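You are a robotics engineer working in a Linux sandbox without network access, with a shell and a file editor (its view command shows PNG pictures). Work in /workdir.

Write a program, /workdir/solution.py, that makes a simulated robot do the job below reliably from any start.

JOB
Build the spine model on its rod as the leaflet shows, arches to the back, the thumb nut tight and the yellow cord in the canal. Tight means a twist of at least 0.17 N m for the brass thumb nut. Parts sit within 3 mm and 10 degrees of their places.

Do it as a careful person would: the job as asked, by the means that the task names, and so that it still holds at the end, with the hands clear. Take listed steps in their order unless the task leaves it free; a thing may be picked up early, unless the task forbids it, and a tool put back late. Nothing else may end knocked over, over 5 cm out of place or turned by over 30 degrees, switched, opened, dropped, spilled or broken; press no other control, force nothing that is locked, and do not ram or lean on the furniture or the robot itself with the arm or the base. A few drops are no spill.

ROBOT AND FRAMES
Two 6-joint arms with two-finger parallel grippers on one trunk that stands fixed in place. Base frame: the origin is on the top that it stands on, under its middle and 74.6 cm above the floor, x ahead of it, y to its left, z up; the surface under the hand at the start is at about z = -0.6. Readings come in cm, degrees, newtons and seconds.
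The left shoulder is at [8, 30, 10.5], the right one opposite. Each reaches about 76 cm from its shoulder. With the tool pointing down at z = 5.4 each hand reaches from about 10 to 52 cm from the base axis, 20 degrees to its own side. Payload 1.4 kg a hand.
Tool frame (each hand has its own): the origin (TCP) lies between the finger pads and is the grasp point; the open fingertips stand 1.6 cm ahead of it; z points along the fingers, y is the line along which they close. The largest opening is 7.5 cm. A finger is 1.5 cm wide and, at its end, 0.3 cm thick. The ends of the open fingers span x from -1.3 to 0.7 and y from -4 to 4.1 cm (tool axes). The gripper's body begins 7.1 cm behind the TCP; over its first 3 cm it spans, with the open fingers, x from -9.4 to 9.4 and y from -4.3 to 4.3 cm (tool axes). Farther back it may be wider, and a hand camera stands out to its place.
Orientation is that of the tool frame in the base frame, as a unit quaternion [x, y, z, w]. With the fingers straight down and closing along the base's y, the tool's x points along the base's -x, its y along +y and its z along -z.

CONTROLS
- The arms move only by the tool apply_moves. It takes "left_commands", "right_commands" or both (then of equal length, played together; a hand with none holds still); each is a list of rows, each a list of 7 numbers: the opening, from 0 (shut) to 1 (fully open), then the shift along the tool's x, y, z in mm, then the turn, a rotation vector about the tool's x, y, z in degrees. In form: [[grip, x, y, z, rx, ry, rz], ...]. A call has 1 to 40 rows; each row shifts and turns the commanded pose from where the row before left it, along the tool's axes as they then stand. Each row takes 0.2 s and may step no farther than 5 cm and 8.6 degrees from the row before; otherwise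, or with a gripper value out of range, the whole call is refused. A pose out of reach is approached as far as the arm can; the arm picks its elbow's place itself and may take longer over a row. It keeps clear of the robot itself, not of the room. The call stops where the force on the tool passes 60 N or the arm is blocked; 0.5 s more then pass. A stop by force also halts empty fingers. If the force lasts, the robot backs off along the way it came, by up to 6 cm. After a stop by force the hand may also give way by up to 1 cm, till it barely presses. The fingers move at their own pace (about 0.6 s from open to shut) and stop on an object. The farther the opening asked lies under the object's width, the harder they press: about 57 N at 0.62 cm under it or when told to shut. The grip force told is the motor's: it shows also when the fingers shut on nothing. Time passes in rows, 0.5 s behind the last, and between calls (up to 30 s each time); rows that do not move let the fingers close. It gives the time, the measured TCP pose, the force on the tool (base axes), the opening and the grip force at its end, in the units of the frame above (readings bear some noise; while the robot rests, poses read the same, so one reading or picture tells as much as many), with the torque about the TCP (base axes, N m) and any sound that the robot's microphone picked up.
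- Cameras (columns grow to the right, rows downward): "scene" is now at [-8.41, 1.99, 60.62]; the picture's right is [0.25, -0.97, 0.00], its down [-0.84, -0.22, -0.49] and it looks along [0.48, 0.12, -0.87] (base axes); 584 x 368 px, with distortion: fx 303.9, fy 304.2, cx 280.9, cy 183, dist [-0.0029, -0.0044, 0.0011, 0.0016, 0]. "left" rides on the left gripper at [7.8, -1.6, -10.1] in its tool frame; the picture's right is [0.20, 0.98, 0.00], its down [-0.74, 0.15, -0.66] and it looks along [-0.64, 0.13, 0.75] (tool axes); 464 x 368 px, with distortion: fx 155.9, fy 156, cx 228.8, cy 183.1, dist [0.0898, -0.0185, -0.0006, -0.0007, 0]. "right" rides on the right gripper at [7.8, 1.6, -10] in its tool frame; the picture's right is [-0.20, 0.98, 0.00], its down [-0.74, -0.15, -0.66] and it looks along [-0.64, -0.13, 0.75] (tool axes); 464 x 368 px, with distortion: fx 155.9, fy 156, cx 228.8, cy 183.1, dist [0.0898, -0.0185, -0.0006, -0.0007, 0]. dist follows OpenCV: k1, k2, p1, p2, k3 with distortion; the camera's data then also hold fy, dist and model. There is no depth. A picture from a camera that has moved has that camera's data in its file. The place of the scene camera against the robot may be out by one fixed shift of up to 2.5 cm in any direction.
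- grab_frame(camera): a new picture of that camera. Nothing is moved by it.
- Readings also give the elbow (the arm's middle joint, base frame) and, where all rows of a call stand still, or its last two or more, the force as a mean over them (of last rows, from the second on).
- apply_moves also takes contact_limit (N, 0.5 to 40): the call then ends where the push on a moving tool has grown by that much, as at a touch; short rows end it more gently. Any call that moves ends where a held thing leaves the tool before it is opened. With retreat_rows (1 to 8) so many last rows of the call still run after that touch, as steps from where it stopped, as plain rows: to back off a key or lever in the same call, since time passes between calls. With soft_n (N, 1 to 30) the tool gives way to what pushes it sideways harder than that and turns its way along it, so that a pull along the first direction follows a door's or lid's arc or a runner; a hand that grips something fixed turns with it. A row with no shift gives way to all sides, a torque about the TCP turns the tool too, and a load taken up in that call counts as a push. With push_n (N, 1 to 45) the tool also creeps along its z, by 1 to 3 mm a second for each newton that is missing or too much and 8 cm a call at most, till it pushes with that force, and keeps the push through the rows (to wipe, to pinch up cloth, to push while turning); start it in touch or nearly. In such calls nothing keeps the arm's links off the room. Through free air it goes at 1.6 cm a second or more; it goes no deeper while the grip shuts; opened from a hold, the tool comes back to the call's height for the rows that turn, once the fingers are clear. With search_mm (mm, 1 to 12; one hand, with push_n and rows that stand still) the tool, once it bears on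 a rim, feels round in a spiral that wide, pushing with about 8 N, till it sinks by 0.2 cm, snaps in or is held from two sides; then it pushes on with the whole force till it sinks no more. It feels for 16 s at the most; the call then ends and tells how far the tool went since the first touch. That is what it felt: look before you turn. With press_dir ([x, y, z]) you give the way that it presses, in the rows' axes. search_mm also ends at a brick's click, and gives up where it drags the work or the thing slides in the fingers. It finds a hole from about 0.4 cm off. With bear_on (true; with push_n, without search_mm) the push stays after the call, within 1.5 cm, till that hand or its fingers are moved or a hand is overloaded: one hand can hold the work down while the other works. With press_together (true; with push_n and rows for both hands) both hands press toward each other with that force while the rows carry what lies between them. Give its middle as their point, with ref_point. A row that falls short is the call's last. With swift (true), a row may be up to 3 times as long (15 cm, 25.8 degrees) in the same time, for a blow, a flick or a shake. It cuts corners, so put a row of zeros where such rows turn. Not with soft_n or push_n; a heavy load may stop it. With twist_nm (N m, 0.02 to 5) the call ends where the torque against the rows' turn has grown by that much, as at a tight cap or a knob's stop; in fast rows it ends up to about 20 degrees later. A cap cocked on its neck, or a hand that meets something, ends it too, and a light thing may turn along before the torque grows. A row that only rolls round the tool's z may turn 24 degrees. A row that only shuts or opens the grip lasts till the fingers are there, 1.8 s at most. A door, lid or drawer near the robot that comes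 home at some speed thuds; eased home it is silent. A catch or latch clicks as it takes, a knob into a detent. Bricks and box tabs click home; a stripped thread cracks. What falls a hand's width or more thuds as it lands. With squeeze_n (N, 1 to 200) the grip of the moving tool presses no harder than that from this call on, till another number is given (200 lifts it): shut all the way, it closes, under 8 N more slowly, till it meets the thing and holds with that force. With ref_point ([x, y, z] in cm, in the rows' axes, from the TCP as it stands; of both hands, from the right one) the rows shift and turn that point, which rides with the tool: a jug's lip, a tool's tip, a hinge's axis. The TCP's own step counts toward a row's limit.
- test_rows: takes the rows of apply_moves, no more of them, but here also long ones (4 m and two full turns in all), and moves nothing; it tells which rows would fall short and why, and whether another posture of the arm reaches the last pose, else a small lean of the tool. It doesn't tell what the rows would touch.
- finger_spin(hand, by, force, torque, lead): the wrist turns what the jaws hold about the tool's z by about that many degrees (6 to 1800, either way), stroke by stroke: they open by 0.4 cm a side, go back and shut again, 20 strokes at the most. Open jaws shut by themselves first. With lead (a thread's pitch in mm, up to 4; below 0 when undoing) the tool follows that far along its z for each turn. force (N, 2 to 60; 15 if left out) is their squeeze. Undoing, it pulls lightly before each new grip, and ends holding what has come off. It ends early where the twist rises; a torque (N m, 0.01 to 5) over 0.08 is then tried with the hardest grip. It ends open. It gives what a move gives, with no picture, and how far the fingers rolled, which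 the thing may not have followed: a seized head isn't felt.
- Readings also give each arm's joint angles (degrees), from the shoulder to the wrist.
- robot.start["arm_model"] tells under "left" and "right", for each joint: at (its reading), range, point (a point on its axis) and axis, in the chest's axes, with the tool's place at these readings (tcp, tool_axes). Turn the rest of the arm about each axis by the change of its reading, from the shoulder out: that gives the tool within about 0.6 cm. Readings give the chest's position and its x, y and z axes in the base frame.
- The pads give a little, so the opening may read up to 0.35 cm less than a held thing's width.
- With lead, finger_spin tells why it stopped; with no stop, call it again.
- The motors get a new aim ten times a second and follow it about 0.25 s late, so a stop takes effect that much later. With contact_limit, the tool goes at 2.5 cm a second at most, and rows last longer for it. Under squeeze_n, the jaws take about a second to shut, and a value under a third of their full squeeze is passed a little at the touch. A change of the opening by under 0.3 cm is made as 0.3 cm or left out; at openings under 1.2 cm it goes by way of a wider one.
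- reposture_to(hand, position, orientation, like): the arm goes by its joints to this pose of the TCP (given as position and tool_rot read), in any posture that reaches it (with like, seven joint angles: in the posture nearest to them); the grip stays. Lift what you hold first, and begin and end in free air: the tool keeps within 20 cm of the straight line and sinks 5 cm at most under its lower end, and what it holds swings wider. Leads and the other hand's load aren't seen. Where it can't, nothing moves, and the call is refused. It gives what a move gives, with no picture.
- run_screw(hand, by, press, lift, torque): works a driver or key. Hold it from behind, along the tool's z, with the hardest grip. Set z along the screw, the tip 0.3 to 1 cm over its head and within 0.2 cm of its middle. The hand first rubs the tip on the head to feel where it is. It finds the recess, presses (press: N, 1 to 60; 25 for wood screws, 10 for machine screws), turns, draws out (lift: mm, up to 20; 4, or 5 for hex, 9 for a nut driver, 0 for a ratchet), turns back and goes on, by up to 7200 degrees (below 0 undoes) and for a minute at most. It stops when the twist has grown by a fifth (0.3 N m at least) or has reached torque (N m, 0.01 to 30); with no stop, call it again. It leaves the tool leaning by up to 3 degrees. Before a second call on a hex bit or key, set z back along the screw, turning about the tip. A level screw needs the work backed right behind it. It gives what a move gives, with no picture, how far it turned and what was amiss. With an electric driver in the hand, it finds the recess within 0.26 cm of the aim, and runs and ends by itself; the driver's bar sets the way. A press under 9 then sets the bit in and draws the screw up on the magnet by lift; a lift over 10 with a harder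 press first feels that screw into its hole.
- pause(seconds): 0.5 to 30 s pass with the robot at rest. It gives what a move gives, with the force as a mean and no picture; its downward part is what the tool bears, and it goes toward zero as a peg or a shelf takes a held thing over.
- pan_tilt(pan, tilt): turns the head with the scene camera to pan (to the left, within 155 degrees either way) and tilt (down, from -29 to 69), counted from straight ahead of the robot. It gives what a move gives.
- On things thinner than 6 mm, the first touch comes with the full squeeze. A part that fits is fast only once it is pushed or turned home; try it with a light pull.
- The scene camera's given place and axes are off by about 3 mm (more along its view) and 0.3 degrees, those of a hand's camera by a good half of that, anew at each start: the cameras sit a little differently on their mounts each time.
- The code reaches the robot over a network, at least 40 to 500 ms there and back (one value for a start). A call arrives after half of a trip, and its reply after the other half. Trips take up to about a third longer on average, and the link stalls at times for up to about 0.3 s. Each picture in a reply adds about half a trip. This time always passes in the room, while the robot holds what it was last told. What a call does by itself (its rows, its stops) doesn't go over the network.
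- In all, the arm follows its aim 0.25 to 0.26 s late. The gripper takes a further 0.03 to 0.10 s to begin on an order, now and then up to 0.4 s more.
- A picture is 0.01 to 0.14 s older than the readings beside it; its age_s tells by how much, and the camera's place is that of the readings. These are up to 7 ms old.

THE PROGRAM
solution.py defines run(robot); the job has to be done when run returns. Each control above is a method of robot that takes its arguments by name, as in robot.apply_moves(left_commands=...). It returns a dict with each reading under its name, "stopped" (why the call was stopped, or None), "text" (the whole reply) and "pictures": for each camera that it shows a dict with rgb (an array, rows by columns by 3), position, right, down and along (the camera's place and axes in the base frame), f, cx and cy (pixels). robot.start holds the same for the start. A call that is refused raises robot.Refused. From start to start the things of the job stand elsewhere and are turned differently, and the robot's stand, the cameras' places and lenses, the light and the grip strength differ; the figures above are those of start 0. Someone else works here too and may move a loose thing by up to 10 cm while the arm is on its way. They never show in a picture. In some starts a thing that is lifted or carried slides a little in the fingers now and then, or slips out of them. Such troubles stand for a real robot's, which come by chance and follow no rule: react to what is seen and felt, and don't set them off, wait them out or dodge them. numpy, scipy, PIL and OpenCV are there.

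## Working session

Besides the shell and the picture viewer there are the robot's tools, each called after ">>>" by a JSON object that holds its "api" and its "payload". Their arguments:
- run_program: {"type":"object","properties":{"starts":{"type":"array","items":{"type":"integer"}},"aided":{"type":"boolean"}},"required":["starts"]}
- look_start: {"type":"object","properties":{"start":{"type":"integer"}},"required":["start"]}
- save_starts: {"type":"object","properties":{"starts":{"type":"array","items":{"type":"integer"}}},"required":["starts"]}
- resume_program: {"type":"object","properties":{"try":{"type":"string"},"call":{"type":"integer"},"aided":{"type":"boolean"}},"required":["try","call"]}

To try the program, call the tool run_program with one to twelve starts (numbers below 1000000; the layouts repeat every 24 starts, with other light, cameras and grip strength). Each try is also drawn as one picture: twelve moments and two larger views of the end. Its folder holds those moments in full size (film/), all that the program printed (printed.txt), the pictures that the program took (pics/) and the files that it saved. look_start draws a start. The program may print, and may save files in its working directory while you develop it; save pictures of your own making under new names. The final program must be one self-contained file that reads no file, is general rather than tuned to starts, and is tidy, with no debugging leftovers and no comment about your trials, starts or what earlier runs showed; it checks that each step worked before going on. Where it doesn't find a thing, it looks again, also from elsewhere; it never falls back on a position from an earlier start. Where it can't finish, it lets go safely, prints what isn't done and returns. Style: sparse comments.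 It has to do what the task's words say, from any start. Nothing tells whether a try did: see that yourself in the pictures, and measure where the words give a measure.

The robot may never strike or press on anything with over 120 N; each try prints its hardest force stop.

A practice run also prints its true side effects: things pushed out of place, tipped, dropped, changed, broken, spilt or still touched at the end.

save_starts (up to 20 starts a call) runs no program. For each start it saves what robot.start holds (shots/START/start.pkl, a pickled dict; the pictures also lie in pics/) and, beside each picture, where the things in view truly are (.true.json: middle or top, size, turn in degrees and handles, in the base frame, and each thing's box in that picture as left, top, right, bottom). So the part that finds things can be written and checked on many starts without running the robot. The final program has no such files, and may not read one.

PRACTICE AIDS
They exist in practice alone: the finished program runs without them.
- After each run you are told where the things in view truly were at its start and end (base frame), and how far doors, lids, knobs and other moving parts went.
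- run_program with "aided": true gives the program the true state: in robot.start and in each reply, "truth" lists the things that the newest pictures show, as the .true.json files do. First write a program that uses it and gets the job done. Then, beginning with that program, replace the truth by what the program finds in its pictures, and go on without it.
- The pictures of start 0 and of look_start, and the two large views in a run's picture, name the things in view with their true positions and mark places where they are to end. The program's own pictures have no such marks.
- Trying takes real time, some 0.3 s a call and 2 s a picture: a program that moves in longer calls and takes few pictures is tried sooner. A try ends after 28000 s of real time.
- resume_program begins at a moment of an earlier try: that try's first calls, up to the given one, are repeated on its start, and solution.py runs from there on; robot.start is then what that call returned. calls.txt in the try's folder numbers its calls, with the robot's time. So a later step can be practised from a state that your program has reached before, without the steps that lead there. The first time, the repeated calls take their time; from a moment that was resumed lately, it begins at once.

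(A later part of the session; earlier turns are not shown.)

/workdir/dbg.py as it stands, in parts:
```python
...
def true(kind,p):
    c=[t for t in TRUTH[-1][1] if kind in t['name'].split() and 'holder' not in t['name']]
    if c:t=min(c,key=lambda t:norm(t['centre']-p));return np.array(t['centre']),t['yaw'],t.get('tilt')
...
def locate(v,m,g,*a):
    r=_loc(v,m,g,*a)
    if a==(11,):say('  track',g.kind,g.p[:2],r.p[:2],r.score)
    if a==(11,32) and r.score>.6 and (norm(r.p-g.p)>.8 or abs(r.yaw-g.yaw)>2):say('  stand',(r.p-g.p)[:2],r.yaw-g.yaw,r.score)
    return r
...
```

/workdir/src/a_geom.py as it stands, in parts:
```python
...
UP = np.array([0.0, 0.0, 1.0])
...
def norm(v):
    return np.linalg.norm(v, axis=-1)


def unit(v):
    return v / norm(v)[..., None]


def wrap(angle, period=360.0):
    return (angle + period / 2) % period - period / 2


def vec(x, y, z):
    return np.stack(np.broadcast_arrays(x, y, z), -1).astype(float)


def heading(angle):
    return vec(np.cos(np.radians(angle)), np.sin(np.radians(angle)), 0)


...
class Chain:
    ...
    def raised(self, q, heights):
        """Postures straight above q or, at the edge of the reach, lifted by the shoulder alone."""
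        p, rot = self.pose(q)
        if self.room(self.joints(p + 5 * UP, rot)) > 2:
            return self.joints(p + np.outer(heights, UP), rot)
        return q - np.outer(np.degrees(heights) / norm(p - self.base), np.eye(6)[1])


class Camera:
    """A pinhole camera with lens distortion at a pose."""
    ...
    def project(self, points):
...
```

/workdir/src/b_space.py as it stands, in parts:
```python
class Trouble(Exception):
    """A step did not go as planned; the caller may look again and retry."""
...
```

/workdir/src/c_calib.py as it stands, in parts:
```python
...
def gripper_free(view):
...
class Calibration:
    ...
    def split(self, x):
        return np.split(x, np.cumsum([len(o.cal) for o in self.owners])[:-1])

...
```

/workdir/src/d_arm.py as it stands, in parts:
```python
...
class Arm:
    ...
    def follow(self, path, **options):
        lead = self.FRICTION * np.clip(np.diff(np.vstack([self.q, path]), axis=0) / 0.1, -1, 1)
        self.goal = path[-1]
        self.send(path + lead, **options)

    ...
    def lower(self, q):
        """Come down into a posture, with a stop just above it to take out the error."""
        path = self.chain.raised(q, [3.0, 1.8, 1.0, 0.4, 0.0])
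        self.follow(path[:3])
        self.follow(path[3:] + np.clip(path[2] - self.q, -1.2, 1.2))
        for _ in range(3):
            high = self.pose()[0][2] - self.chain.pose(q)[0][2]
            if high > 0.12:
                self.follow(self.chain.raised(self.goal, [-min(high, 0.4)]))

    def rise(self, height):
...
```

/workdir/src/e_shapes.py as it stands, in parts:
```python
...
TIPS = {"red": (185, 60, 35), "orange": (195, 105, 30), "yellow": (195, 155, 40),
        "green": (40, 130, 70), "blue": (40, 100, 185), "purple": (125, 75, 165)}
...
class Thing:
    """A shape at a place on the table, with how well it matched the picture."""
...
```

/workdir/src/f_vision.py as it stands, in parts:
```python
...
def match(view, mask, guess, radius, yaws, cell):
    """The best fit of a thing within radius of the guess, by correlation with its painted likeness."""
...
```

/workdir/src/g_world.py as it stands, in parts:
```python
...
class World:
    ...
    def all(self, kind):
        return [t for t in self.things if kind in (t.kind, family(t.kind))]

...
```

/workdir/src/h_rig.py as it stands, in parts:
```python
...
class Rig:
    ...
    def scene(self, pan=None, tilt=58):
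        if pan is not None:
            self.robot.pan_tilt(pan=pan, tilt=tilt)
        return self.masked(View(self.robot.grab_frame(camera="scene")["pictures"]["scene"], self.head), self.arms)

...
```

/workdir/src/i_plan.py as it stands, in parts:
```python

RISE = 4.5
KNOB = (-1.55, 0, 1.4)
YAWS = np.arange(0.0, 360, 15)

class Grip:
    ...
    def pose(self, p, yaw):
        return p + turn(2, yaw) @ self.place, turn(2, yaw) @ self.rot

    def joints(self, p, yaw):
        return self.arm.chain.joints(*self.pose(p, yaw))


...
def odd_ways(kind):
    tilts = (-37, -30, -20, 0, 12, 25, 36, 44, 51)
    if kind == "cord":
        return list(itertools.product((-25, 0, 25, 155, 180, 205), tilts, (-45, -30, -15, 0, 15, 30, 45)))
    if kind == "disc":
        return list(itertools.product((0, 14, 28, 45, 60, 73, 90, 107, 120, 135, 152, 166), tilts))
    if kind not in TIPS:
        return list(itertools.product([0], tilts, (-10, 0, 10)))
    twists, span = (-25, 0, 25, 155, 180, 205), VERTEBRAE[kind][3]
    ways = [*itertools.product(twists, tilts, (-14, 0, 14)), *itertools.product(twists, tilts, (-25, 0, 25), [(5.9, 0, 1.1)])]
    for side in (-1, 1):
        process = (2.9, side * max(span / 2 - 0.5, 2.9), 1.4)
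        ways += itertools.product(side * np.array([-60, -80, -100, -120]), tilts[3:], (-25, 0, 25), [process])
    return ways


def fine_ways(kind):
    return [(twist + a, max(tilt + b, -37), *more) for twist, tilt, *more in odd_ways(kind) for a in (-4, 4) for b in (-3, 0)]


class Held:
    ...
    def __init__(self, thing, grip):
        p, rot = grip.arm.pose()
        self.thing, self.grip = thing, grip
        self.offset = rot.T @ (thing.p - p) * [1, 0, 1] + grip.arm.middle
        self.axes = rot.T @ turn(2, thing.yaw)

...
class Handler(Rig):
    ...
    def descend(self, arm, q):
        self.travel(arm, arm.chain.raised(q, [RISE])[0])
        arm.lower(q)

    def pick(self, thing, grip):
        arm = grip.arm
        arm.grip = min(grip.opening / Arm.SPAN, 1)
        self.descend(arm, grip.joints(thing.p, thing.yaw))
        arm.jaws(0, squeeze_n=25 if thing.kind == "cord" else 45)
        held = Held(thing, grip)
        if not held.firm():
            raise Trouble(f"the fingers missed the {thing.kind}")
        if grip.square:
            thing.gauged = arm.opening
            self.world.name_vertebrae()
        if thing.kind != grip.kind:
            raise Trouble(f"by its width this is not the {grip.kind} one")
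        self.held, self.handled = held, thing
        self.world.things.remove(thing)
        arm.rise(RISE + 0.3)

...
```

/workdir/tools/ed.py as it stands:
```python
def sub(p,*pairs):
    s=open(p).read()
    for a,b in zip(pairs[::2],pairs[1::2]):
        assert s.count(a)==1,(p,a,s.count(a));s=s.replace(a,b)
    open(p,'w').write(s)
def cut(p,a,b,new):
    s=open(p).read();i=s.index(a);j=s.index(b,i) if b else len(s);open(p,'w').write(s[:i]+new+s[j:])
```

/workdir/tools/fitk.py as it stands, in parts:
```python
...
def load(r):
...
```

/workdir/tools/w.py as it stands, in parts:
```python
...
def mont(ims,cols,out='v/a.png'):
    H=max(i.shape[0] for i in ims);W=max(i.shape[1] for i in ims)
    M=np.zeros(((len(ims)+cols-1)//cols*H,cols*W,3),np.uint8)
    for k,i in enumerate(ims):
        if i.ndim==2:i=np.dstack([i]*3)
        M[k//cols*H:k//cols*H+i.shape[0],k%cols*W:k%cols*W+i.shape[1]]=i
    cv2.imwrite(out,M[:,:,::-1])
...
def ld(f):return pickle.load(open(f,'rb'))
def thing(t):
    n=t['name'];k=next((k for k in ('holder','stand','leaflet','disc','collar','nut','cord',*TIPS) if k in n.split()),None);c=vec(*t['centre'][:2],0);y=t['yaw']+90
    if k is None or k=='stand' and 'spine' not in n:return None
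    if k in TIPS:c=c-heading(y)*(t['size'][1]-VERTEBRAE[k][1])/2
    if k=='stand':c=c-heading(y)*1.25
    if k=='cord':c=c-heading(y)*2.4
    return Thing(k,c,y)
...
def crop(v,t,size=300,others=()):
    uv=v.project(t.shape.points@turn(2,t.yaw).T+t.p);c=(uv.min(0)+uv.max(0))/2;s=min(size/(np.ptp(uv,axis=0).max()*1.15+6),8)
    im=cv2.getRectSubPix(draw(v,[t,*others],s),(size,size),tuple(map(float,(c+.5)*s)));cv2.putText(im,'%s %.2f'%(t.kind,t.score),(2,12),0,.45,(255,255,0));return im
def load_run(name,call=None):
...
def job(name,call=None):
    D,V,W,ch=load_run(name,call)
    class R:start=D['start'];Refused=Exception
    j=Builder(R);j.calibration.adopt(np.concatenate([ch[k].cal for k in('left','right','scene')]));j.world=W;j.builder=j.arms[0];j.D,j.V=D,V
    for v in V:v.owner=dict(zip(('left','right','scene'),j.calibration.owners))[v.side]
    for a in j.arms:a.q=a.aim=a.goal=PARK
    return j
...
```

```bash
cd /workdir && export OMP_NUM_THREADS=1 && python3 - <<'E'
import sys;sys.path.insert(0,'tools')
from ed import *
sub('src/i_plan.py','tilts = (-37, -30,','tilts = (LEAST_TILT, -30,','max(tilt + b, -37)','max(tilt + b, LEAST_TILT)',
'''RISE = 4.5
''','''RISE = 4.5
LEAST_TILT = -38  # beyond it the gripper's body meets the table
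''',
'''        self.offset = rot.T @ (thing.p - p) * [1, 0, 1] + grip.arm.middle
''','''        self.offset = np.where([1, 0, 1], (thing.p - p) @ rot, -grip.place @ grip.rot)  # the jaws centre it
''',
'''        self.descend(arm, grip.joints(thing.p, thing.yaw))
''','''        self.descend(arm, grip.joints(thing.p, thing.yaw))
        arm.sink(grip.pose(thing.p, thing.yaw)[0][2])
''')
sub('src/d_arm.py','''        for _ in range(3):
            high = self.pose()[0][2] - self.chain.pose(q)[0][2]
            if high > 0.12:
                self.follow(self.chain.raised(self.goal, [-min(high, 0.4)]))
''','''
    def sink(self, z):
        """Nudge the tool down to this height where friction has left it above."""
        for _ in range(2):
            high = self.pose()[0][2] - z
            if high > 0.12:
                self.follow(self.chain.raised(self.goal, [-min(high, 0.4)]))
''')
E
grep -h ' Z ' runs/060_*/printed.txt | awk '$6=="False"{print $3}' | sort | uniq -c;  grep -h ' Z ' runs/060_*/printed.txt | awk '$6=="False" && $3>0 && $5>25{print $3,$4,$5}' | sort | tr '\n' ';'
```

```text
    259 0
     17 1
      2 2
     14 3
1 -0.05 33.15;1 -0.06 49.81;1 -0.11 28.55;1 -0.13 32.51;1 -0.13 55.53;1 -0.16 43.79;1 0.01 47.12;1 0.03 46.47;1 0.05 32.98;1 0.05 50.01;1 0.08 52.4;1 0.08 52.77;1 0.09 50.53;1 0.09 58.48;1 0.1 42.74;1 0.1 49.26;1 0.11 58.39;2 -0.09 65.91;2 -0.6 59.02;3 0.17 37.95;3 0.17 62.72;3 0.27 54.12;3 1.14 67.79;3 1.54 66.53;3 1.64 67.84;
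```

```bash
cd /workdir && export OMP_NUM_THREADS=1 && python3 - <<'E'
import sys;sys.path.insert(0,'tools')
from ed import *
sub('src/d_arm.py','''                self.follow(self.chain.raised(self.goal, [-min(high, 0.4)]))
''','''                self.follow(self.chain.raised(self.goal, [-min(high, 0.4)]))
        if self.pose()[0][2] > z + 0.6:
            raise Trouble("the hand does not get down to the part")
''')
E
grep -h 'leant' runs/0[3-6]*/printed.txt | cut -c1-260 | awk '{k=$0; gsub(/[0-9.]+/,"",k); if(!(k in s)){s[k]=1;print}}' | head; for f in runs/0[3-6]*/printed.txt; do c=$(grep -c leant $f); [ $c -gt 0 ] && echo -n "$(basename $(dirname $f)):$c "; done; echo; grep -n -E 'nut|leant|Trouble' runs/060_start262/printed.txt | cut -c1-200 | head -40
```

```text
1019   !! 499 None ['the left forearm leant on something, up to 6 N']
1286   !! 637 None ['the right forearm leant on something, up to 4 N']
037_start70:2 038_start114:6 060_start262:6 
1:16 survey sta(38,10)0.89 lea(68,21)0.73 hol(35,-19)0.81 ora(26,9)0.86 red(39,31)0.83 gre(20,30)0.80 yel(50,63)0.85 blu(49,47)0.83 pur(21,51)0.78 nut(52,-9)0.82 cor(44,-15)0.82 dis(26,-15)0.89 dis(15
5:120 prepared left [36.41  9.63  0.  ] -14.08 sta(36,10)0.85 lea(66,19)0.80 hol(34,-19)0.80 ora(24,9)0.82 red(38,30)0.82 gre(19,28)0.80 blu(48,45)0.77 pur(20,49)0.78 nut(49,-9)0.72 cor(42,-15)0.80 di
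155:874 == mount nut call 488
156:880  look 98 nut True [49.77 -8.96] [0.3  0.28] -45.2 0.79 (array([49.4, -9.3,  0.5]), -100.0, 0)
157:886   !! 494 None ['the left forearm leant on something, up to 8 N']
158:887   !! 495 None ['the left forearm leant on something, up to 13 N']
159:888   !! 496 None ['the left forearm leant on something, up to 6 N']
160:889   !! 497 None ['the left forearm leant on something, up to 10 N']
162:891   !! 498 None ['the left forearm leant on something, up to 5 N']
163:Trouble: the fingers missed the nut
164:892   !! 499 None ['the left forearm leant on something, up to 5 N']
165:899 == mount nut call 502
166:907  look 101 nut True [50.34 -9.72] [ 0.57 -0.76] -35.4 0.79 (array([ 49.5, -10.2,   0.9]), -30.0, 90)
168:Trouble: the fingers missed the nut
169:920 == mount nut call 517
170:929  look 104 nut False [50.34 -9.72] [0. 0.] 24.6 0.79 (array([ 48.8, -10.5,   0.9]), 21.0, 90)
171:929 explore ['nut']
172:1050 explored sta(36,10)0.85 lea(66,19)0.80 hol(34,-19)0.80 cor(42,-15)0.80 dis(36,10)0.89 red(36,10)0.87 dis(36,10)0.89 ora(36,10)0.89 dis(36,10)0.90 yel(36,10)0.86 dis(36,10)0.88 gre(36,10)0.80 
173:Trouble: the nut is not in sight
174:1058 == mount nut call 573
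175:1058 explore ['nut']
176:1177 explored sta(36,10)0.85 lea(66,19)0.80 hol(34,-19)0.80 cor(42,-15)0.80 dis(36,10)0.89 red(36,10)0.87 dis(36,10)0.89 ora(36,10)0.89 dis(36,10)0.90 yel(36,10)0.86 dis(36,10)0.88 gre(36,10)0.80 
177:1193  look 142 nut False [ 49.46 -10.17] [0. 0.] -19.2 0.67 (array([ 48.8, -10.5,   0.9]), 21.0, 90)
178:1193 explore ['nut']
179:1326 explored sta(36,10)0.85 lea(66,19)0.80 hol(34,-19)0.80 cor(42,-15)0.80 dis(36,10)0.89 red(36,10)0.87 dis(36,10)0.89 ora(36,10)0.89 dis(36,10)0.90 yel(36,10)0.86 dis(36,10)0.88 gre(36,10)0.80 
180:Trouble: the nut is not in sight
181:1334 == mount nut call 670
182:1334 explore ['nut']
183:1457 explored sta(36,10)0.85 lea(66,19)0.80 hol(34,-19)0.80 cor(42,-15)0.80 dis(36,10)0.89 red(36,10)0.87 dis(36,10)0.89 ora(36,10)0.89 dis(36,10)0.90 yel(36,10)0.86 dis(36,10)0.88 gre(36,10)0.80 
184:Trouble: the nut is not in sight
185:1467 == mount nut call 717
186:1467 explore ['nut']
187:1572 explored sta(36,10)0.85 lea(66,19)0.80 hol(34,-19)0.80 cor(42,-15)0.80 dis(36,10)0.89 red(36,10)0.87 dis(36,10)0.89 ora(36,10)0.89 dis(36,10)0.90 yel(36,10)0.86 dis(36,10)0.88 gre(36,10)0.80 
188:Trouble: the nut is not in sight
189:1580 == mount nut call 761
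190:1580 explore ['nut']
191:1682 explored sta(36,10)0.85 lea(66,19)0.80 hol(34,-19)0.80 cor(42,-15)0.80 dis(36,10)0.89 red(36,10)0.87 dis(36,10)0.89 ora(36,10)0.89 dis(36,10)0.90 yel(36,10)0.86 dis(36,10)0.88 gre(36,10)0.80 
192:Trouble: the nut is not in sight
193:1690 == mount nut call 806
194:1690 explore ['nut']
```

```bash
cd /workdir && export OMP_NUM_THREADS=1 && grep -B1 -E ' Z 3 1\.' runs/060_*/printed.txt | cut -c1-200; ls shots | wc -l; python3 - <<'E'
import json,glob,collections
C=collections.Counter()
for f in glob.glob('shots/*/pics/*scene.true.json'):
    d=json.load(open(f));d=d if isinstance(d,list) else d.get('things',d)
    for t in d:C[(t['name'].split()[-1] if 'vert' not in t['name'] else 'vert',t.get('tilt'))]+=1
print(sorted(C.items(),key=str))
E
```

```text
runs/060_start244/printed.txt-732  look 84 blue True [57.17 69.76] [-0.09  0.05] 70.22 0.82 (array([57.3, 72.1,  1.1]), -4.0, 0)
runs/060_start244/printed.txt:740   Z 3 1.54 66.53 False
--
runs/060_start244/printed.txt-763  look 87 blue True [58.24 70.81] [1.08 1.06] 73.04 0.82 (array([58.1, 73.2,  1.1]), -1.0, 0)
runs/060_start244/printed.txt:772   Z 3 1.64 67.84 False
--
runs/060_start244/printed.txt-795  look 90 blue True [59.43 69.94] [ 1.19 -0.88] 78.13 0.82 (array([59. , 72.8,  1.1]), 2.0, 0)
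runs/060_start244/printed.txt:804   Z 3 1.14 67.79 False
runs/060_start244/printed.txt-806  pick blue left -84 44 open 0.7 off [ 1.21  4.25 -0.21]
runs/060_start244/printed.txt:814   Z 3 1.14 32.78 True
--
runs/060_start247/printed.txt-122 prepared right [ 36.26 -18.67   0.  ] 6.18 sta(36,-19)0.84 lea(60,4)0.83 hol(50,-56)0.72 gre(41,-3)0.87 ora(21,-14)0.83 red(36,13)0.83 pur(27,9)0.79 yel(11,17)0.81 bl
runs/060_start247/printed.txt:158   Z 3 1.06 10.55 False
24
[(('collar', 0), 22), (('disc', 0), 142), (('holder', 0), 16), (('leaflet', 0), 5), (('model', 75), 1), (('model', 82), 20), (('model', 89), 1), (('model', 90), 1), (('model', 91), 1), (('nut', 0), 24), (('stand', 0), 8), (('vert', 0), 143)]
```

```bash
cd /workdir && export OMP_NUM_THREADS=1 && cat > /tmp/t.py <<'E'
import sys;sys.path.insert(0,'tools')
from w import *
j=job('060_start244');ims=[]
b=j.world.all('blue')[0];print(b.p,b.yaw,b.score)
for k,p,ty in((84,(57.17,69.76),86),(87,(58.24,70.81),89),(90,(59.43,69.94),92)):
    v=j.V[k];t=Thing('blue',vec(*p,0),ty);m=gripper_free(v);print(k,v.p,unit(v.p-t.p),norm(v.p-t.p))
    f=locate(v,m,t,2.5,25);print(f.p,f.yaw,f.score)
    g=match(v,m,f,1.5,[ty],.1);print(g.p,g.score,match(v,m,f,1.5,[f.yaw],.1).score)
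    c=crop(v,f,400);ims+=[cv2.getRectSubPix(cv2.resize(v.rgb,None,fx=6,fy=6,interpolation=cv2.INTER_CUBIC),(400,400),tuple(map(float,6*v.project(f.p+2*heading(f.yaw)+UP)))),c,crop(v,g,400)]
mont(ims,3)
E
python3 /tmp/t.py; grep -h -E 'look.* blue|pick blue|Trouble' runs/*_start{4,28,52,76,100,124,148,172,196,220,244}/printed.txt 2>/dev/null | cut -c1-150
```

```text
    raise Trouble(f"the {self.side} arm stopped: {why}")
<run_path>.Trouble: the right arm stopped: stopped in row 3 (right hand): the force on the tool passed its limit at 62 N (the readings are from after 
583  look 67 blue False [57.65 70.92] [ 0.11 -0.  ] 69.98 0.74 (array([58.1, 73.7,  1.1]), -16.0, 0)
778  look 88 blue False [57.76 70.98] [0.69 0.28] 71.12 0.78 (array([58.1, 73.7,  1.1]), -16.0, 0)
856  look 100 blue False [57.6  70.86] [0.42 0.28] 71.66 0.81 (array([58.1, 73.7,  1.1]), -16.0, 0)
1013  look 123 blue False [57.8 71. ] [1.45 0.37] 71.25 0.75 (array([58.1, 73.7,  1.1]), -16.0, 0)
675  look 83 blue False [57.06 69.95] [-0.71  0.36] 15.76 0.55 (array([57.3, 72.1,  1.1]), -4.0, 0)
681  look 86 blue True [57.56 70.04] [0.5  0.09] 17.23 0.56 (array([57.3, 72.1,  1.1]), -4.0, 0)
699  look 89 blue True [55.66 71.1 ] [-1.9   1.06] 17.09 0.56 (array([55.7, 73.1,  1.1]), -7.0, 0)
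708  pick blue left 0 50 open 3.36 off [0.85 0.   0.05]
722  look 91 blue False [30.26 45.78] [-0.69  0.21] 94.98 0.71 (array([30.4, 48.6,  1.1]), 5.0, 0)
725  look 93 blue True [30.36 45.77] [ 0.09 -0.01] 95.0 0.73 (array([30.4, 48.6,  1.1]), 5.0, 0)
734  pick blue left 0 55 open 4.23 off [ 0.    0.   -0.08]
Trouble: injected
Trouble: the stand has moved
Trouble: injected
Trouble: injected
Trouble: injected
852  look 93 blue True [57.8  69.68] [ 1.18 -0.14] 73.1 0.78 (array([57.3, 72.1,  1.1]), -4.0, 0)
861  pick blue left -80 44 open 0.7 off [1.12 4.36 0.14]
876  look 95 blue False [31.73 39.36] [-3.94 -3.28] 45.72 0.77 (array([33.9, 41.1,  1.1]), -45.0, 0)
883  look 97 blue True [31.73 39.27] [ 0.  -0.1] 45.58 0.82 (array([33.9, 41.1,  1.1]), -45.0, 0)
891  pick blue left 0 0 open 4.25 off [ 0.07 -0.   -0.12]
902  look 99 blue True [34.57 38.87] [0.13 0.21] 14.34 0.82 (array([37.3, 39.3,  1.1]), -76.0, 0)
913  pick blue left 0 55 open 4.25 off [-0.04  0.    0.01]
Trouble: injected
Trouble: injected
Trouble: injected
721  look 81 blue False [57.25 69.71] [0.29 0.08] 69.84 0.82 (array([57.3, 72.1,  1.1]), -4.0, 0)
732  look 84 blue True [57.17 69.76] [-0.09  0.05] 70.22 0.82 (array([57.3, 72.1,  1.1]), -4.0, 0)
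Trouble: the fingers missed the blue
763  look 87 blue True [58.24 70.81] [1.08 1.06] 73.04 0.82 (array([58.1, 73.2,  1.1]), -1.0, 0)
Trouble: the fingers missed the blue
795  look 90 blue True [59.43 69.94] [ 1.19 -0.88] 78.13 0.82 (array([59. , 72.8,  1.1]), 2.0, 0)
806  pick blue left -84 44 open 0.7 off [ 1.21  4.25 -0.21]
830  look 93 blue False [31.53 39.28] [-5.08 -3.22] 37.88 0.63 (array([33.8, 40.8,  1.1]), -52.0, 0)
837  look 95 blue True [31.35 39.23] [-0.18 -0.05] 38.41 0.83 (array([33.8, 40.8,  1.1]), -52.0, 0)
848  pick blue left 0 55 open 4.24 off [-0.02  0.   -0.04]
Trouble: the right arm stopped: stopped in row 4 (right hand): the held thing left the tool; the commanded pose is now the measured oneTraceback (most recent call last):
  File "/tmp/t.py", line 4, in <module>
    b=j.world.all('blue')[0];print(b.p,b.yaw,b.score)
      ~~~~~~~~~~~~~~~~~~~^^^
IndexError: list index out of range
```

View /workdir/v/a.png

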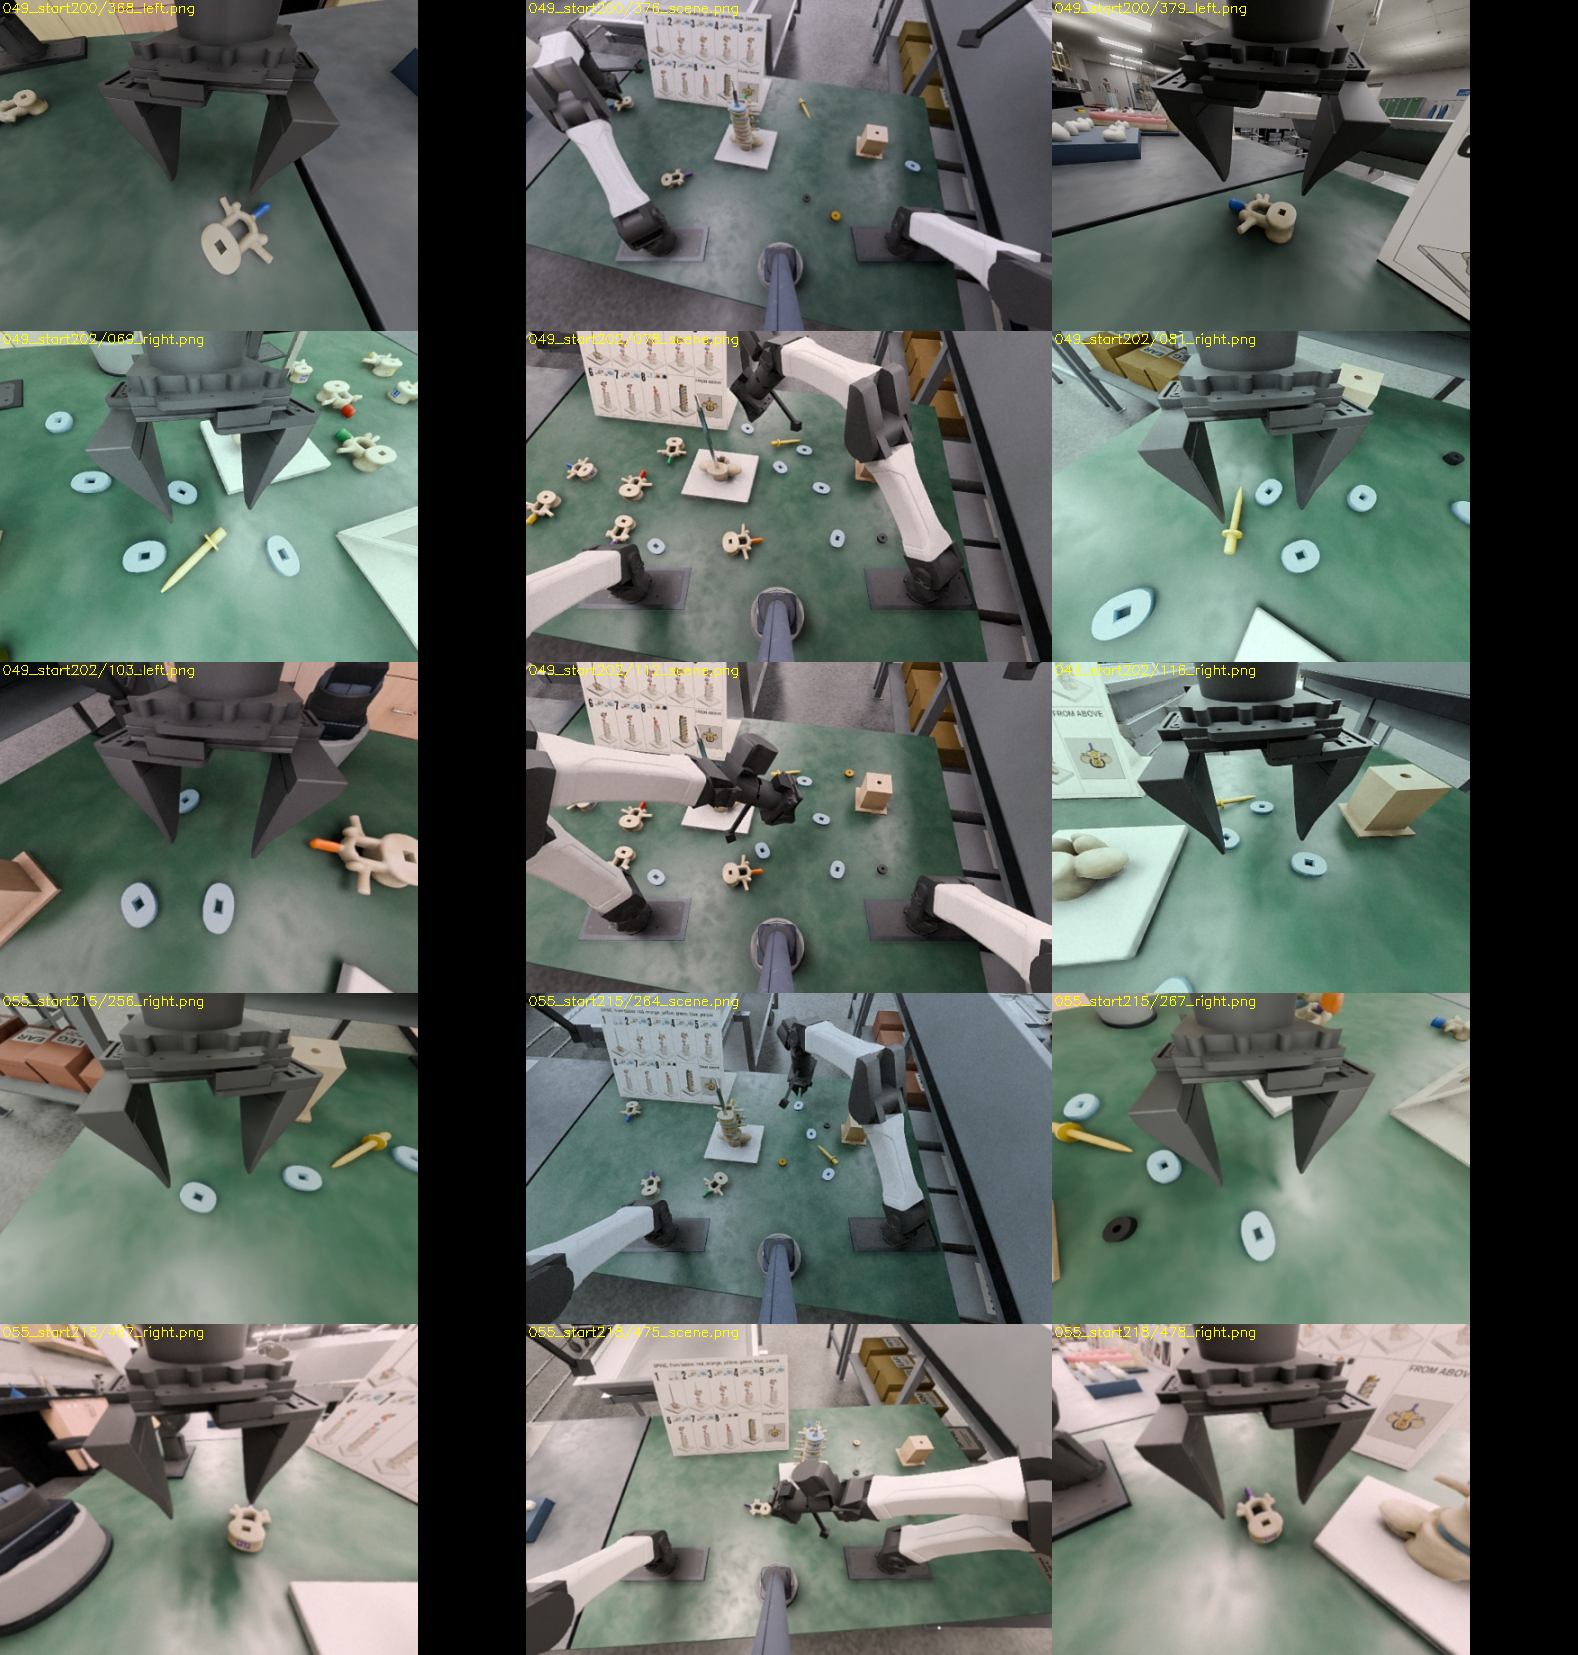

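```bash
cd /workdir && export OMP_NUM_THREADS=1 && sed -i "s/^b=j.world.*$//" /tmp/t.py && python3 /tmp/t.py; grep -E 'prepared|explored' runs/060_start244/printed.txt | cut -c1-330
```

```text
84 [43.94 62.37  9.2 ] [-0.75 -0.42  0.52] 17.724941421353748
[57.51 69.87  0.  ] 81.90850954055786 0.5637643694877624
[57.57 69.9   0.  ] 0.7172062 0.7255105
87 [43.79 62.44  8.54] [-0.77 -0.45  0.46] 18.760182618607352
[58.87 71.27  0.  ] 73.1236904323101 0.5730483293533325
[58.99 71.33  0.  ] 0.71143323 0.7467516
90 [45.01 63.5   9.07] [-0.79 -0.35  0.5 ] 18.215846411020785
[59.71 70.17  0.  ] 86.07790217399597 0.5721682715415954
[59.8  70.19  0.  ] 0.71734804 0.7372339
118 prepared left [34.05 20.67  0.  ] 0.22 sta(34,21)0.82 lea(57,41)0.74 hol(44,-18)0.83 gre(19,19)0.81 red(37,42)0.79 pur(18,60)0.82 nut(37,5)0.81 cor(44,2)0.77 dis(17,8)0.88 dis(28,36)0.87 dis(13,-1)0.88 dis(26,6)0.87 dis(49,-1)0.78 dis(49,9)0.80 yel(17,68)0.82 col(41,-4)0.78 missing ['vertebra']
222 explored sta(34,21)0.82 lea(57,41)0.74 hol(44,-18)0.83 gre(19,19)0.81 red(37,42)0.79 pur(18,60)0.82 nut(37,5)0.81 cor(44,2)0.77 dis(17,8)0.88 dis(28,36)0.87 dis(13,-1)0.88 dis(26,6)0.87 dis(49,-1)0.78 dis(49,9)0.80 yel(17,68)0.82 col(41,-4)0.78 ora(14,45)0.83 blu(57,70)0.82 missing []
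316 explored sta(34,21)0.82 lea(57,41)0.74 hol(44,-18)0.83 gre(19,19)0.81 pur(18,60)0.82 nut(37,5)0.81 cor(44,2)0.77 dis(17,8)0.88 dis(28,36)0.87 dis(13,-1)0.88 dis(26,6)0.87 dis(49,-1)0.78 yel(17,68)0.82 col(41,-4)0.78 ora(14,45)0.83 blu(57,70)0.82 dis(34,21)0.88 red(36,51)0.80 missing []
1046 explored sta(34,21)0.82 lea(57,41)0.74 hol(44,-18)0.83 nut(37,5)0.81 cor(44,2)0.77 dis(34,21)0.88 red(34,21)0.80 dis(34,21)0.87 ora(34,21)0.83 dis(34,21)0.88 yel(34,21)0.82 dis(34,21)0.90 gre(34,21)0.81 dis(34,21)0.88 blu(34,21)0.83 dis(34,21)0.90 pur(34,21)0.82 col(41,-4)0.80 missing []
1483 explored sta(34,21)0.82 lea(57,41)0.74 hol(44,-18)0.83 dis(34,21)0.88 red(34,21)0.80 dis(34,21)0.87 ora(34,21)0.83 dis(34,21)0.88 yel(34,21)0.82 dis(34,21)0.90 gre(34,21)0.81 dis(34,21)0.88 blu(34,21)0.83 dis(34,21)0.90 pur(34,21)0.82 col(34,21)0.80 nut(34,21)0.82 cor(43,1)0.78 missing []
```

View /workdir/v/a.png

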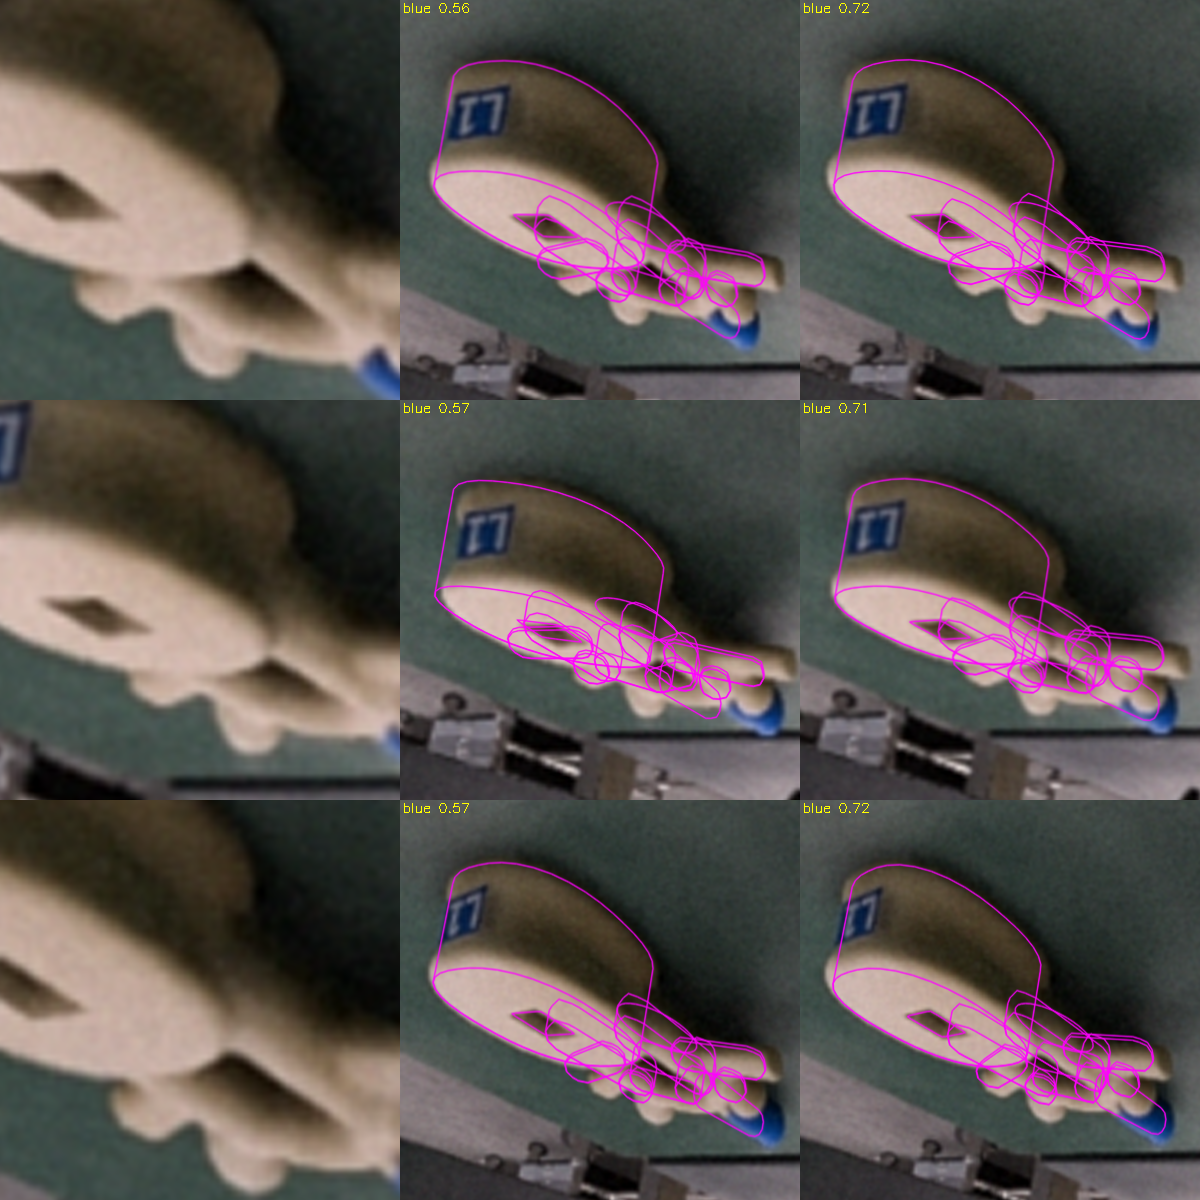

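```bash
cd /workdir && export OMP_NUM_THREADS=1 && cat tools/yawerr.py | head -20; cat > tools/bones.py <<'E'
import sys,re;sys.path.insert(0,'tools')
from w import *
out=[]
for d in sorted(glob.glob('runs/060_*')+glob.glob('runs/058_*')):
    D,V,W,ch=load_run(os.path.basename(d))
    for l in open(d+'/printed.txt'):
        m=re.match(r'\d+  look (\d+) (\w+) \w+ \[(.*?)\] \[.*?\] (\S+) (\S+) \(array\(\[(.*?)\]\), (\S+), (\S+)\)',l)
        if m and m[2] in TIPS and m[8]=='0':
            v=V[int(m[1])];p=vec(*map(float,m[3].split()),0);c=Camera.__new__(Camera);c.rgb,c.matrix,c.dist,c.p,c.rot=v.rgb,v.matrix,v.dist,v.p,v.rot
            ty=float(m[4])+wrap(float(m[7])+90-float(m[4]))
            out.append((d[5:],int(m[1]),vars(c),gripper_free(v),m[2],p,float(m[4]),ty,unit(v.p-p)[2]))
pickle.dump(out,open('v/bones.pkl','wb'));print(len(out),np.percentile([o[-1] for o in out],[0,2,5,10,25,50,75,100]))
E
python3 tools/bones.py; cat > /tmp/t.py <<'E'
import sys;sys.path.insert(0,'tools')
from w import *
B=ld('v/bones.pkl');ims=[]
for pick in (0,.3,.95):
  for k in TIPS:
    L=sorted([b for b in B if b[4]==k and abs(b[6]-b[7])<5],key=lambda b:b[-1]);b=L[int(pick*len(L))];c=Camera.__new__(Camera);c.__dict__=b[2]
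    f=locate(c,b[3],Thing(k,b[5],b[7]),1,8);ims.append(crop(c,f,260))
mont(ims,6)
E
python3 /tmp/t.py
```

```text
import glob,re,numpy as np
def nums(s):return [float(x) for x in re.findall(r'-?\d+\.?\d*',s)]
A=[]
for f in sorted(glob.glob('/workdir/runs/0[456]*/printed.txt')):
    R=[]
    for l in open(f):
        m=re.match(r'\d+  look (\d+) (red|orange|yellow|green|blue|purple) True (.*)',l)
        if m and 'None' not in l:
            n=nums(m[3]);R.append((int(m[1]),m[2],n[0],n[1],(n[4]-n[9]-90+180)%360-180,n[5]))
    if R:
        med=np.median([r[4] for r in R]);A+=[r[4]-med for r in R]
        for r in R:
            if abs(r[4]-med)>5:print(f.split('/')[-2],*r[:2],'(%.0f,%.0f) %.0f'%(r[2],r[3],r[4]-med),r[5])
print(len(A),np.std(A))
288 [0.46 0.74 0.88 0.9  0.97 0.98 1.   1.  ]
```

View /workdir/v/a.png

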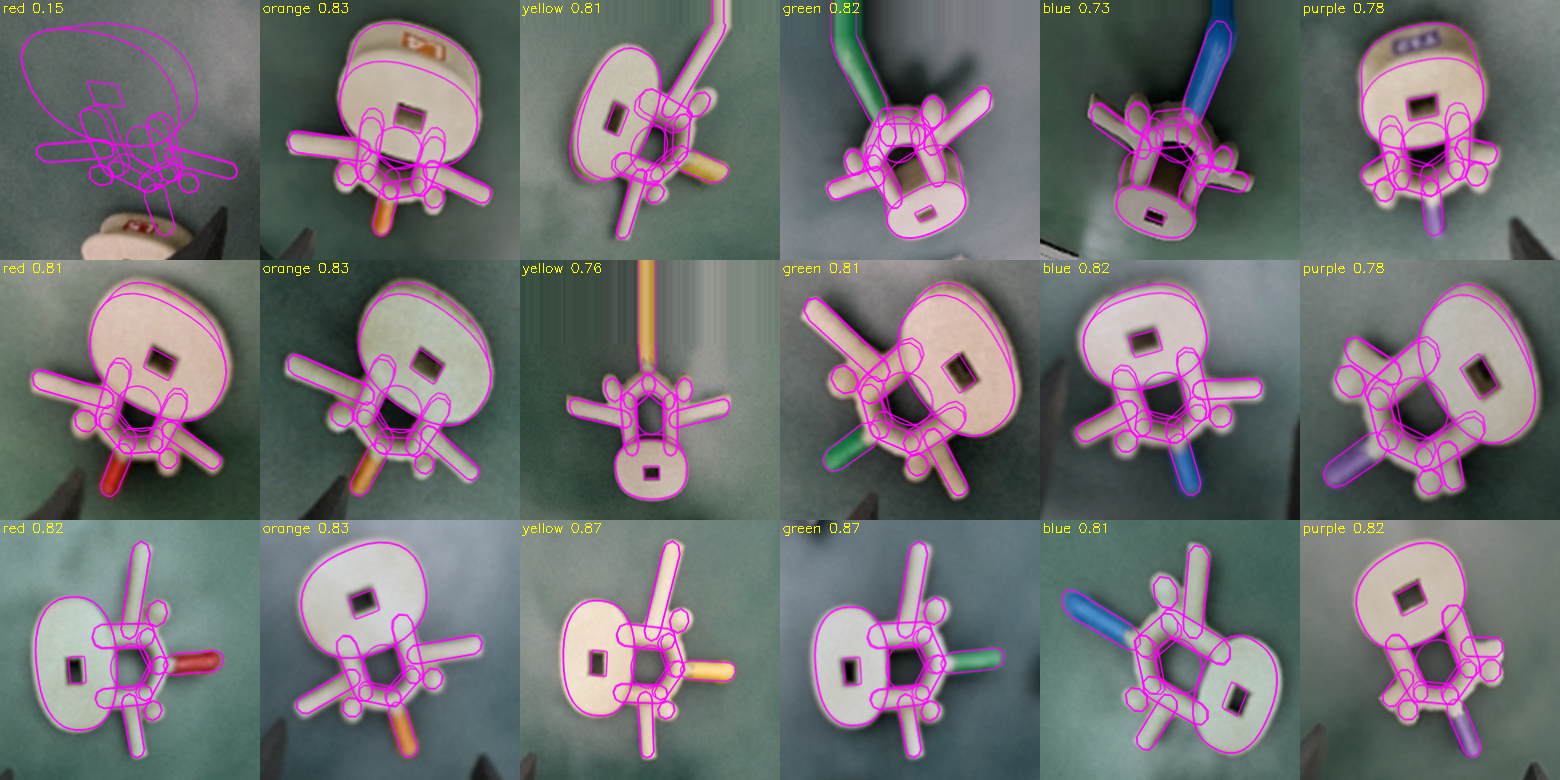

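```bash
cd /workdir && export OMP_NUM_THREADS=1 && cat > /tmp/t.py <<'E'
import sys;sys.path.insert(0,'tools')
from w import *
B=ld('v/bones.pkl');ims=[]
for b in B:
  if b[-1]<.8:
    c=Camera.__new__(Camera);c.__dict__=b[2];print(b[0],b[1],b[4],b[5],b[6],'true',round(b[7]),'el %.2f'%b[-1])
    for z in(-.4,0,.4,.8,1.2):
        p=c.p+(b[5]+2*UP-c.p)*(1-z/(c.p[2]-2))-2*UP
        f=locate(c,b[3],Thing(b[4],p,b[6]),2.5,25);print('   ',z,f.p[:2],'%.0f %.2f'%(f.yaw,f.score),end='')
    print()
E
python3 /tmp/t.py; grep -E ' look.* (yellow|purple|red|disc)' runs/060_start244/printed.txt | cut -c1-120 | head -20
```

```text
058_start209 87 blue [47.62 63.3   0.  ] -176.61 true -176 el 0.73
    -0.4 [47.95 63.4 ] -177 0.67    0 [47.64 63.29] -177 0.73    0.4 [47.27 63.19] -177 0.78    0.8 [46.89 63.07] -177 0.79    1.2 [46.52 62.94] -177 0.78
058_start215 82 blue [52.38 54.32  0.  ] -180.38 true -180 el 0.74
    -0.4 [52.78 54.31] -181 0.81    0 [52.41 54.31] -181 0.86    0.4 [52.02 54.32] -181 0.88    0.8 [51.64 54.32] -181 0.85    1.2 [51.27 54.32] -180 0.79
058_start220 93 blue [57.8  69.68  0.  ] 73.1 true 86 el 0.63
    -0.4 [57.38 71.09] 84 0.53    0 [57.18 70.57] 85 0.54    0.4 [56.85 70.01] 85 0.54    0.8 [56.46 69.54] 84 0.54    1.2 [56.33 69.07] 85 0.54
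058_start223 84 blue [24.07 23.71  0.  ] 85.46 true 86 el 0.75
    -0.4 [24.28 24.08] 86 0.60    0 [24.07 23.71] 86 0.66    0.4 [23.87 23.32] 85 0.70    0.8 [23.66 22.91] 85 0.71    1.2 [23.48 22.5 ] 85 0.70
058_start225 88 green [49.66  2.88  0.  ] -104.08 true -105 el 0.76
    -0.4 [49.85  3.15] -104 0.78    0 [49.66  2.88] -104 0.82    0.4 [49.48  2.59] -104 0.83    0.8 [49.29  2.29] -104 0.81    1.2 [49.1  2. ] -104 0.78
060_start244 81 blue [57.25 69.71  0.  ] 69.84 true 86 el 0.49
    -0.4 [58.51 70.29] 71 0.55    0 [57.56 69.79] 70 0.57    0.4 [56.69 69.41] 80 0.59    0.8 [55.81 69.  ] 81 0.61    1.2 [54.85 68.63] 79 0.66
060_start244 84 blue [57.17 69.76  0.  ] 70.22 true 86 el 0.52
    -0.4 [58.29 70.23] 72 0.54    0 [57.51 69.87] 82 0.56    0.4 [56.68 69.45] 80 0.59    0.8 [55.87 69.08] 82 0.62    1.2 [55.03 68.72] 80 0.65
060_start244 87 blue [58.24 70.81  0.  ] 73.04 true 89 el 0.46
    -0.4 [59.88 71.83] 74 0.55    0 [58.87 71.27] 73 0.57    0.4 [57.85 70.74] 82 0.59    0.8 [56.82 70.19] 79 0.60    1.2 [55.77 69.77] 82 0.63
060_start244 90 blue [59.43 69.94  0.  ] 78.13 true 92 el 0.50
    -0.4 [60.59 70.48] 77 0.55    0 [59.66 70.08] 79 0.58    0.4 [58.83 69.81] 88 0.61    0.8 [57.92 69.46] 88 0.68    1.2 [57.03 69.08] 86 0.68
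060_start247 81 blue [24.5  23.06  0.  ] 90.29 true 91 el 0.76
    -0.4 [24.71 23.42] 90 0.66    0 [24.51 23.06] 90 0.73    0.4 [24.3  22.69] 90 0.76    0.8 [24.1  22.32] 90 0.77    1.2 [23.92 21.93] 90 0.75
060_start263 79 blue [52.01 54.57  0.  ] -180.04 true -180 el 0.76
    -0.4 [52.36 54.55] -180 0.84    0 [52.02 54.57] -180 0.89    0.4 [51.67 54.58] -180 0.90    0.8 [51.31 54.59] -180 0.87    1.2 [50.97 54.61] -180 0.81
230  look 30 disc True [49.41  8.56] [-0.05 -0.  ] -40.62 0.88 (array([49.8,  8.6,  0.3]), 49.0, 0)
256  look 32 disc True [30.89 -0.05] [-0.13  0.01] 298.65 0.88 (array([31.3,  0. ,  0.3]), -150.0, 0)
305  look 37 red False [36.65 41.88] [0. 0.] 88.16 0.79 (array([36.2, 53.7,  1.2]), -1.0, 0)
326  look 40 red True [35.83 51.24] [0.06 0.09] 90.06 0.8 (array([36.2, 53.7,  1.2]), -1.0, 0)
365  look 44 disc True [28.26 36.02] [0.03 0.04] 69.68 0.87 (array([28.6, 36. ,  0.3]), 159.0, 0)
465  look 54 disc True [48.8  -1.63] [ 0.06 -0.18] -86.22 0.88 (array([49. , -1.5,  0.3]), -176.0, 0)
492  look 56 disc True [30.94  0.12] [-0.12  0.15] 299.51 0.88 (array([31.4,  0.1,  0.3]), -150.0, 0)
538  look 60 yellow True [16.78 68.25] [ 0.06 -0.08] 80.81 0.82 (array([17.6, 70.7,  1.1]), -9.0, 0)
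570  look 64 disc True [25.6   5.99] [ 0.09 -0.01] -47.69 0.88 (array([25.9,  6. ,  0.3]), 42.0, 0)
589  look 66 disc True [27.66  3.63] [0.13 0.03] 315.05 0.9 (array([28. ,  3.7,  0.3]), 45.0, 0)
683  look 76 disc True [16.47  8.21] [-0.06 -0.07] 76.78 0.88 (array([16.9,  8.3,  0.3]), 167.0, 0)
868  look 99 disc True [12.91 -0.6 ] [-0.02  0.02] 39.08 0.9 (array([13.4, -0.6,  0.3]), -51.0, 0)
902  look 103 purple True [18.18 59.73] [-0.05  0.15] -171.96 0.82 (array([15.9, 59.2,  1. ]), 98.0, 0)
924  look 105 purple True [27.51 49.25] [0.1  0.19] 45.54 0.82 (array([29.8, 51. ,  1. ]), -45.0, 0)
```

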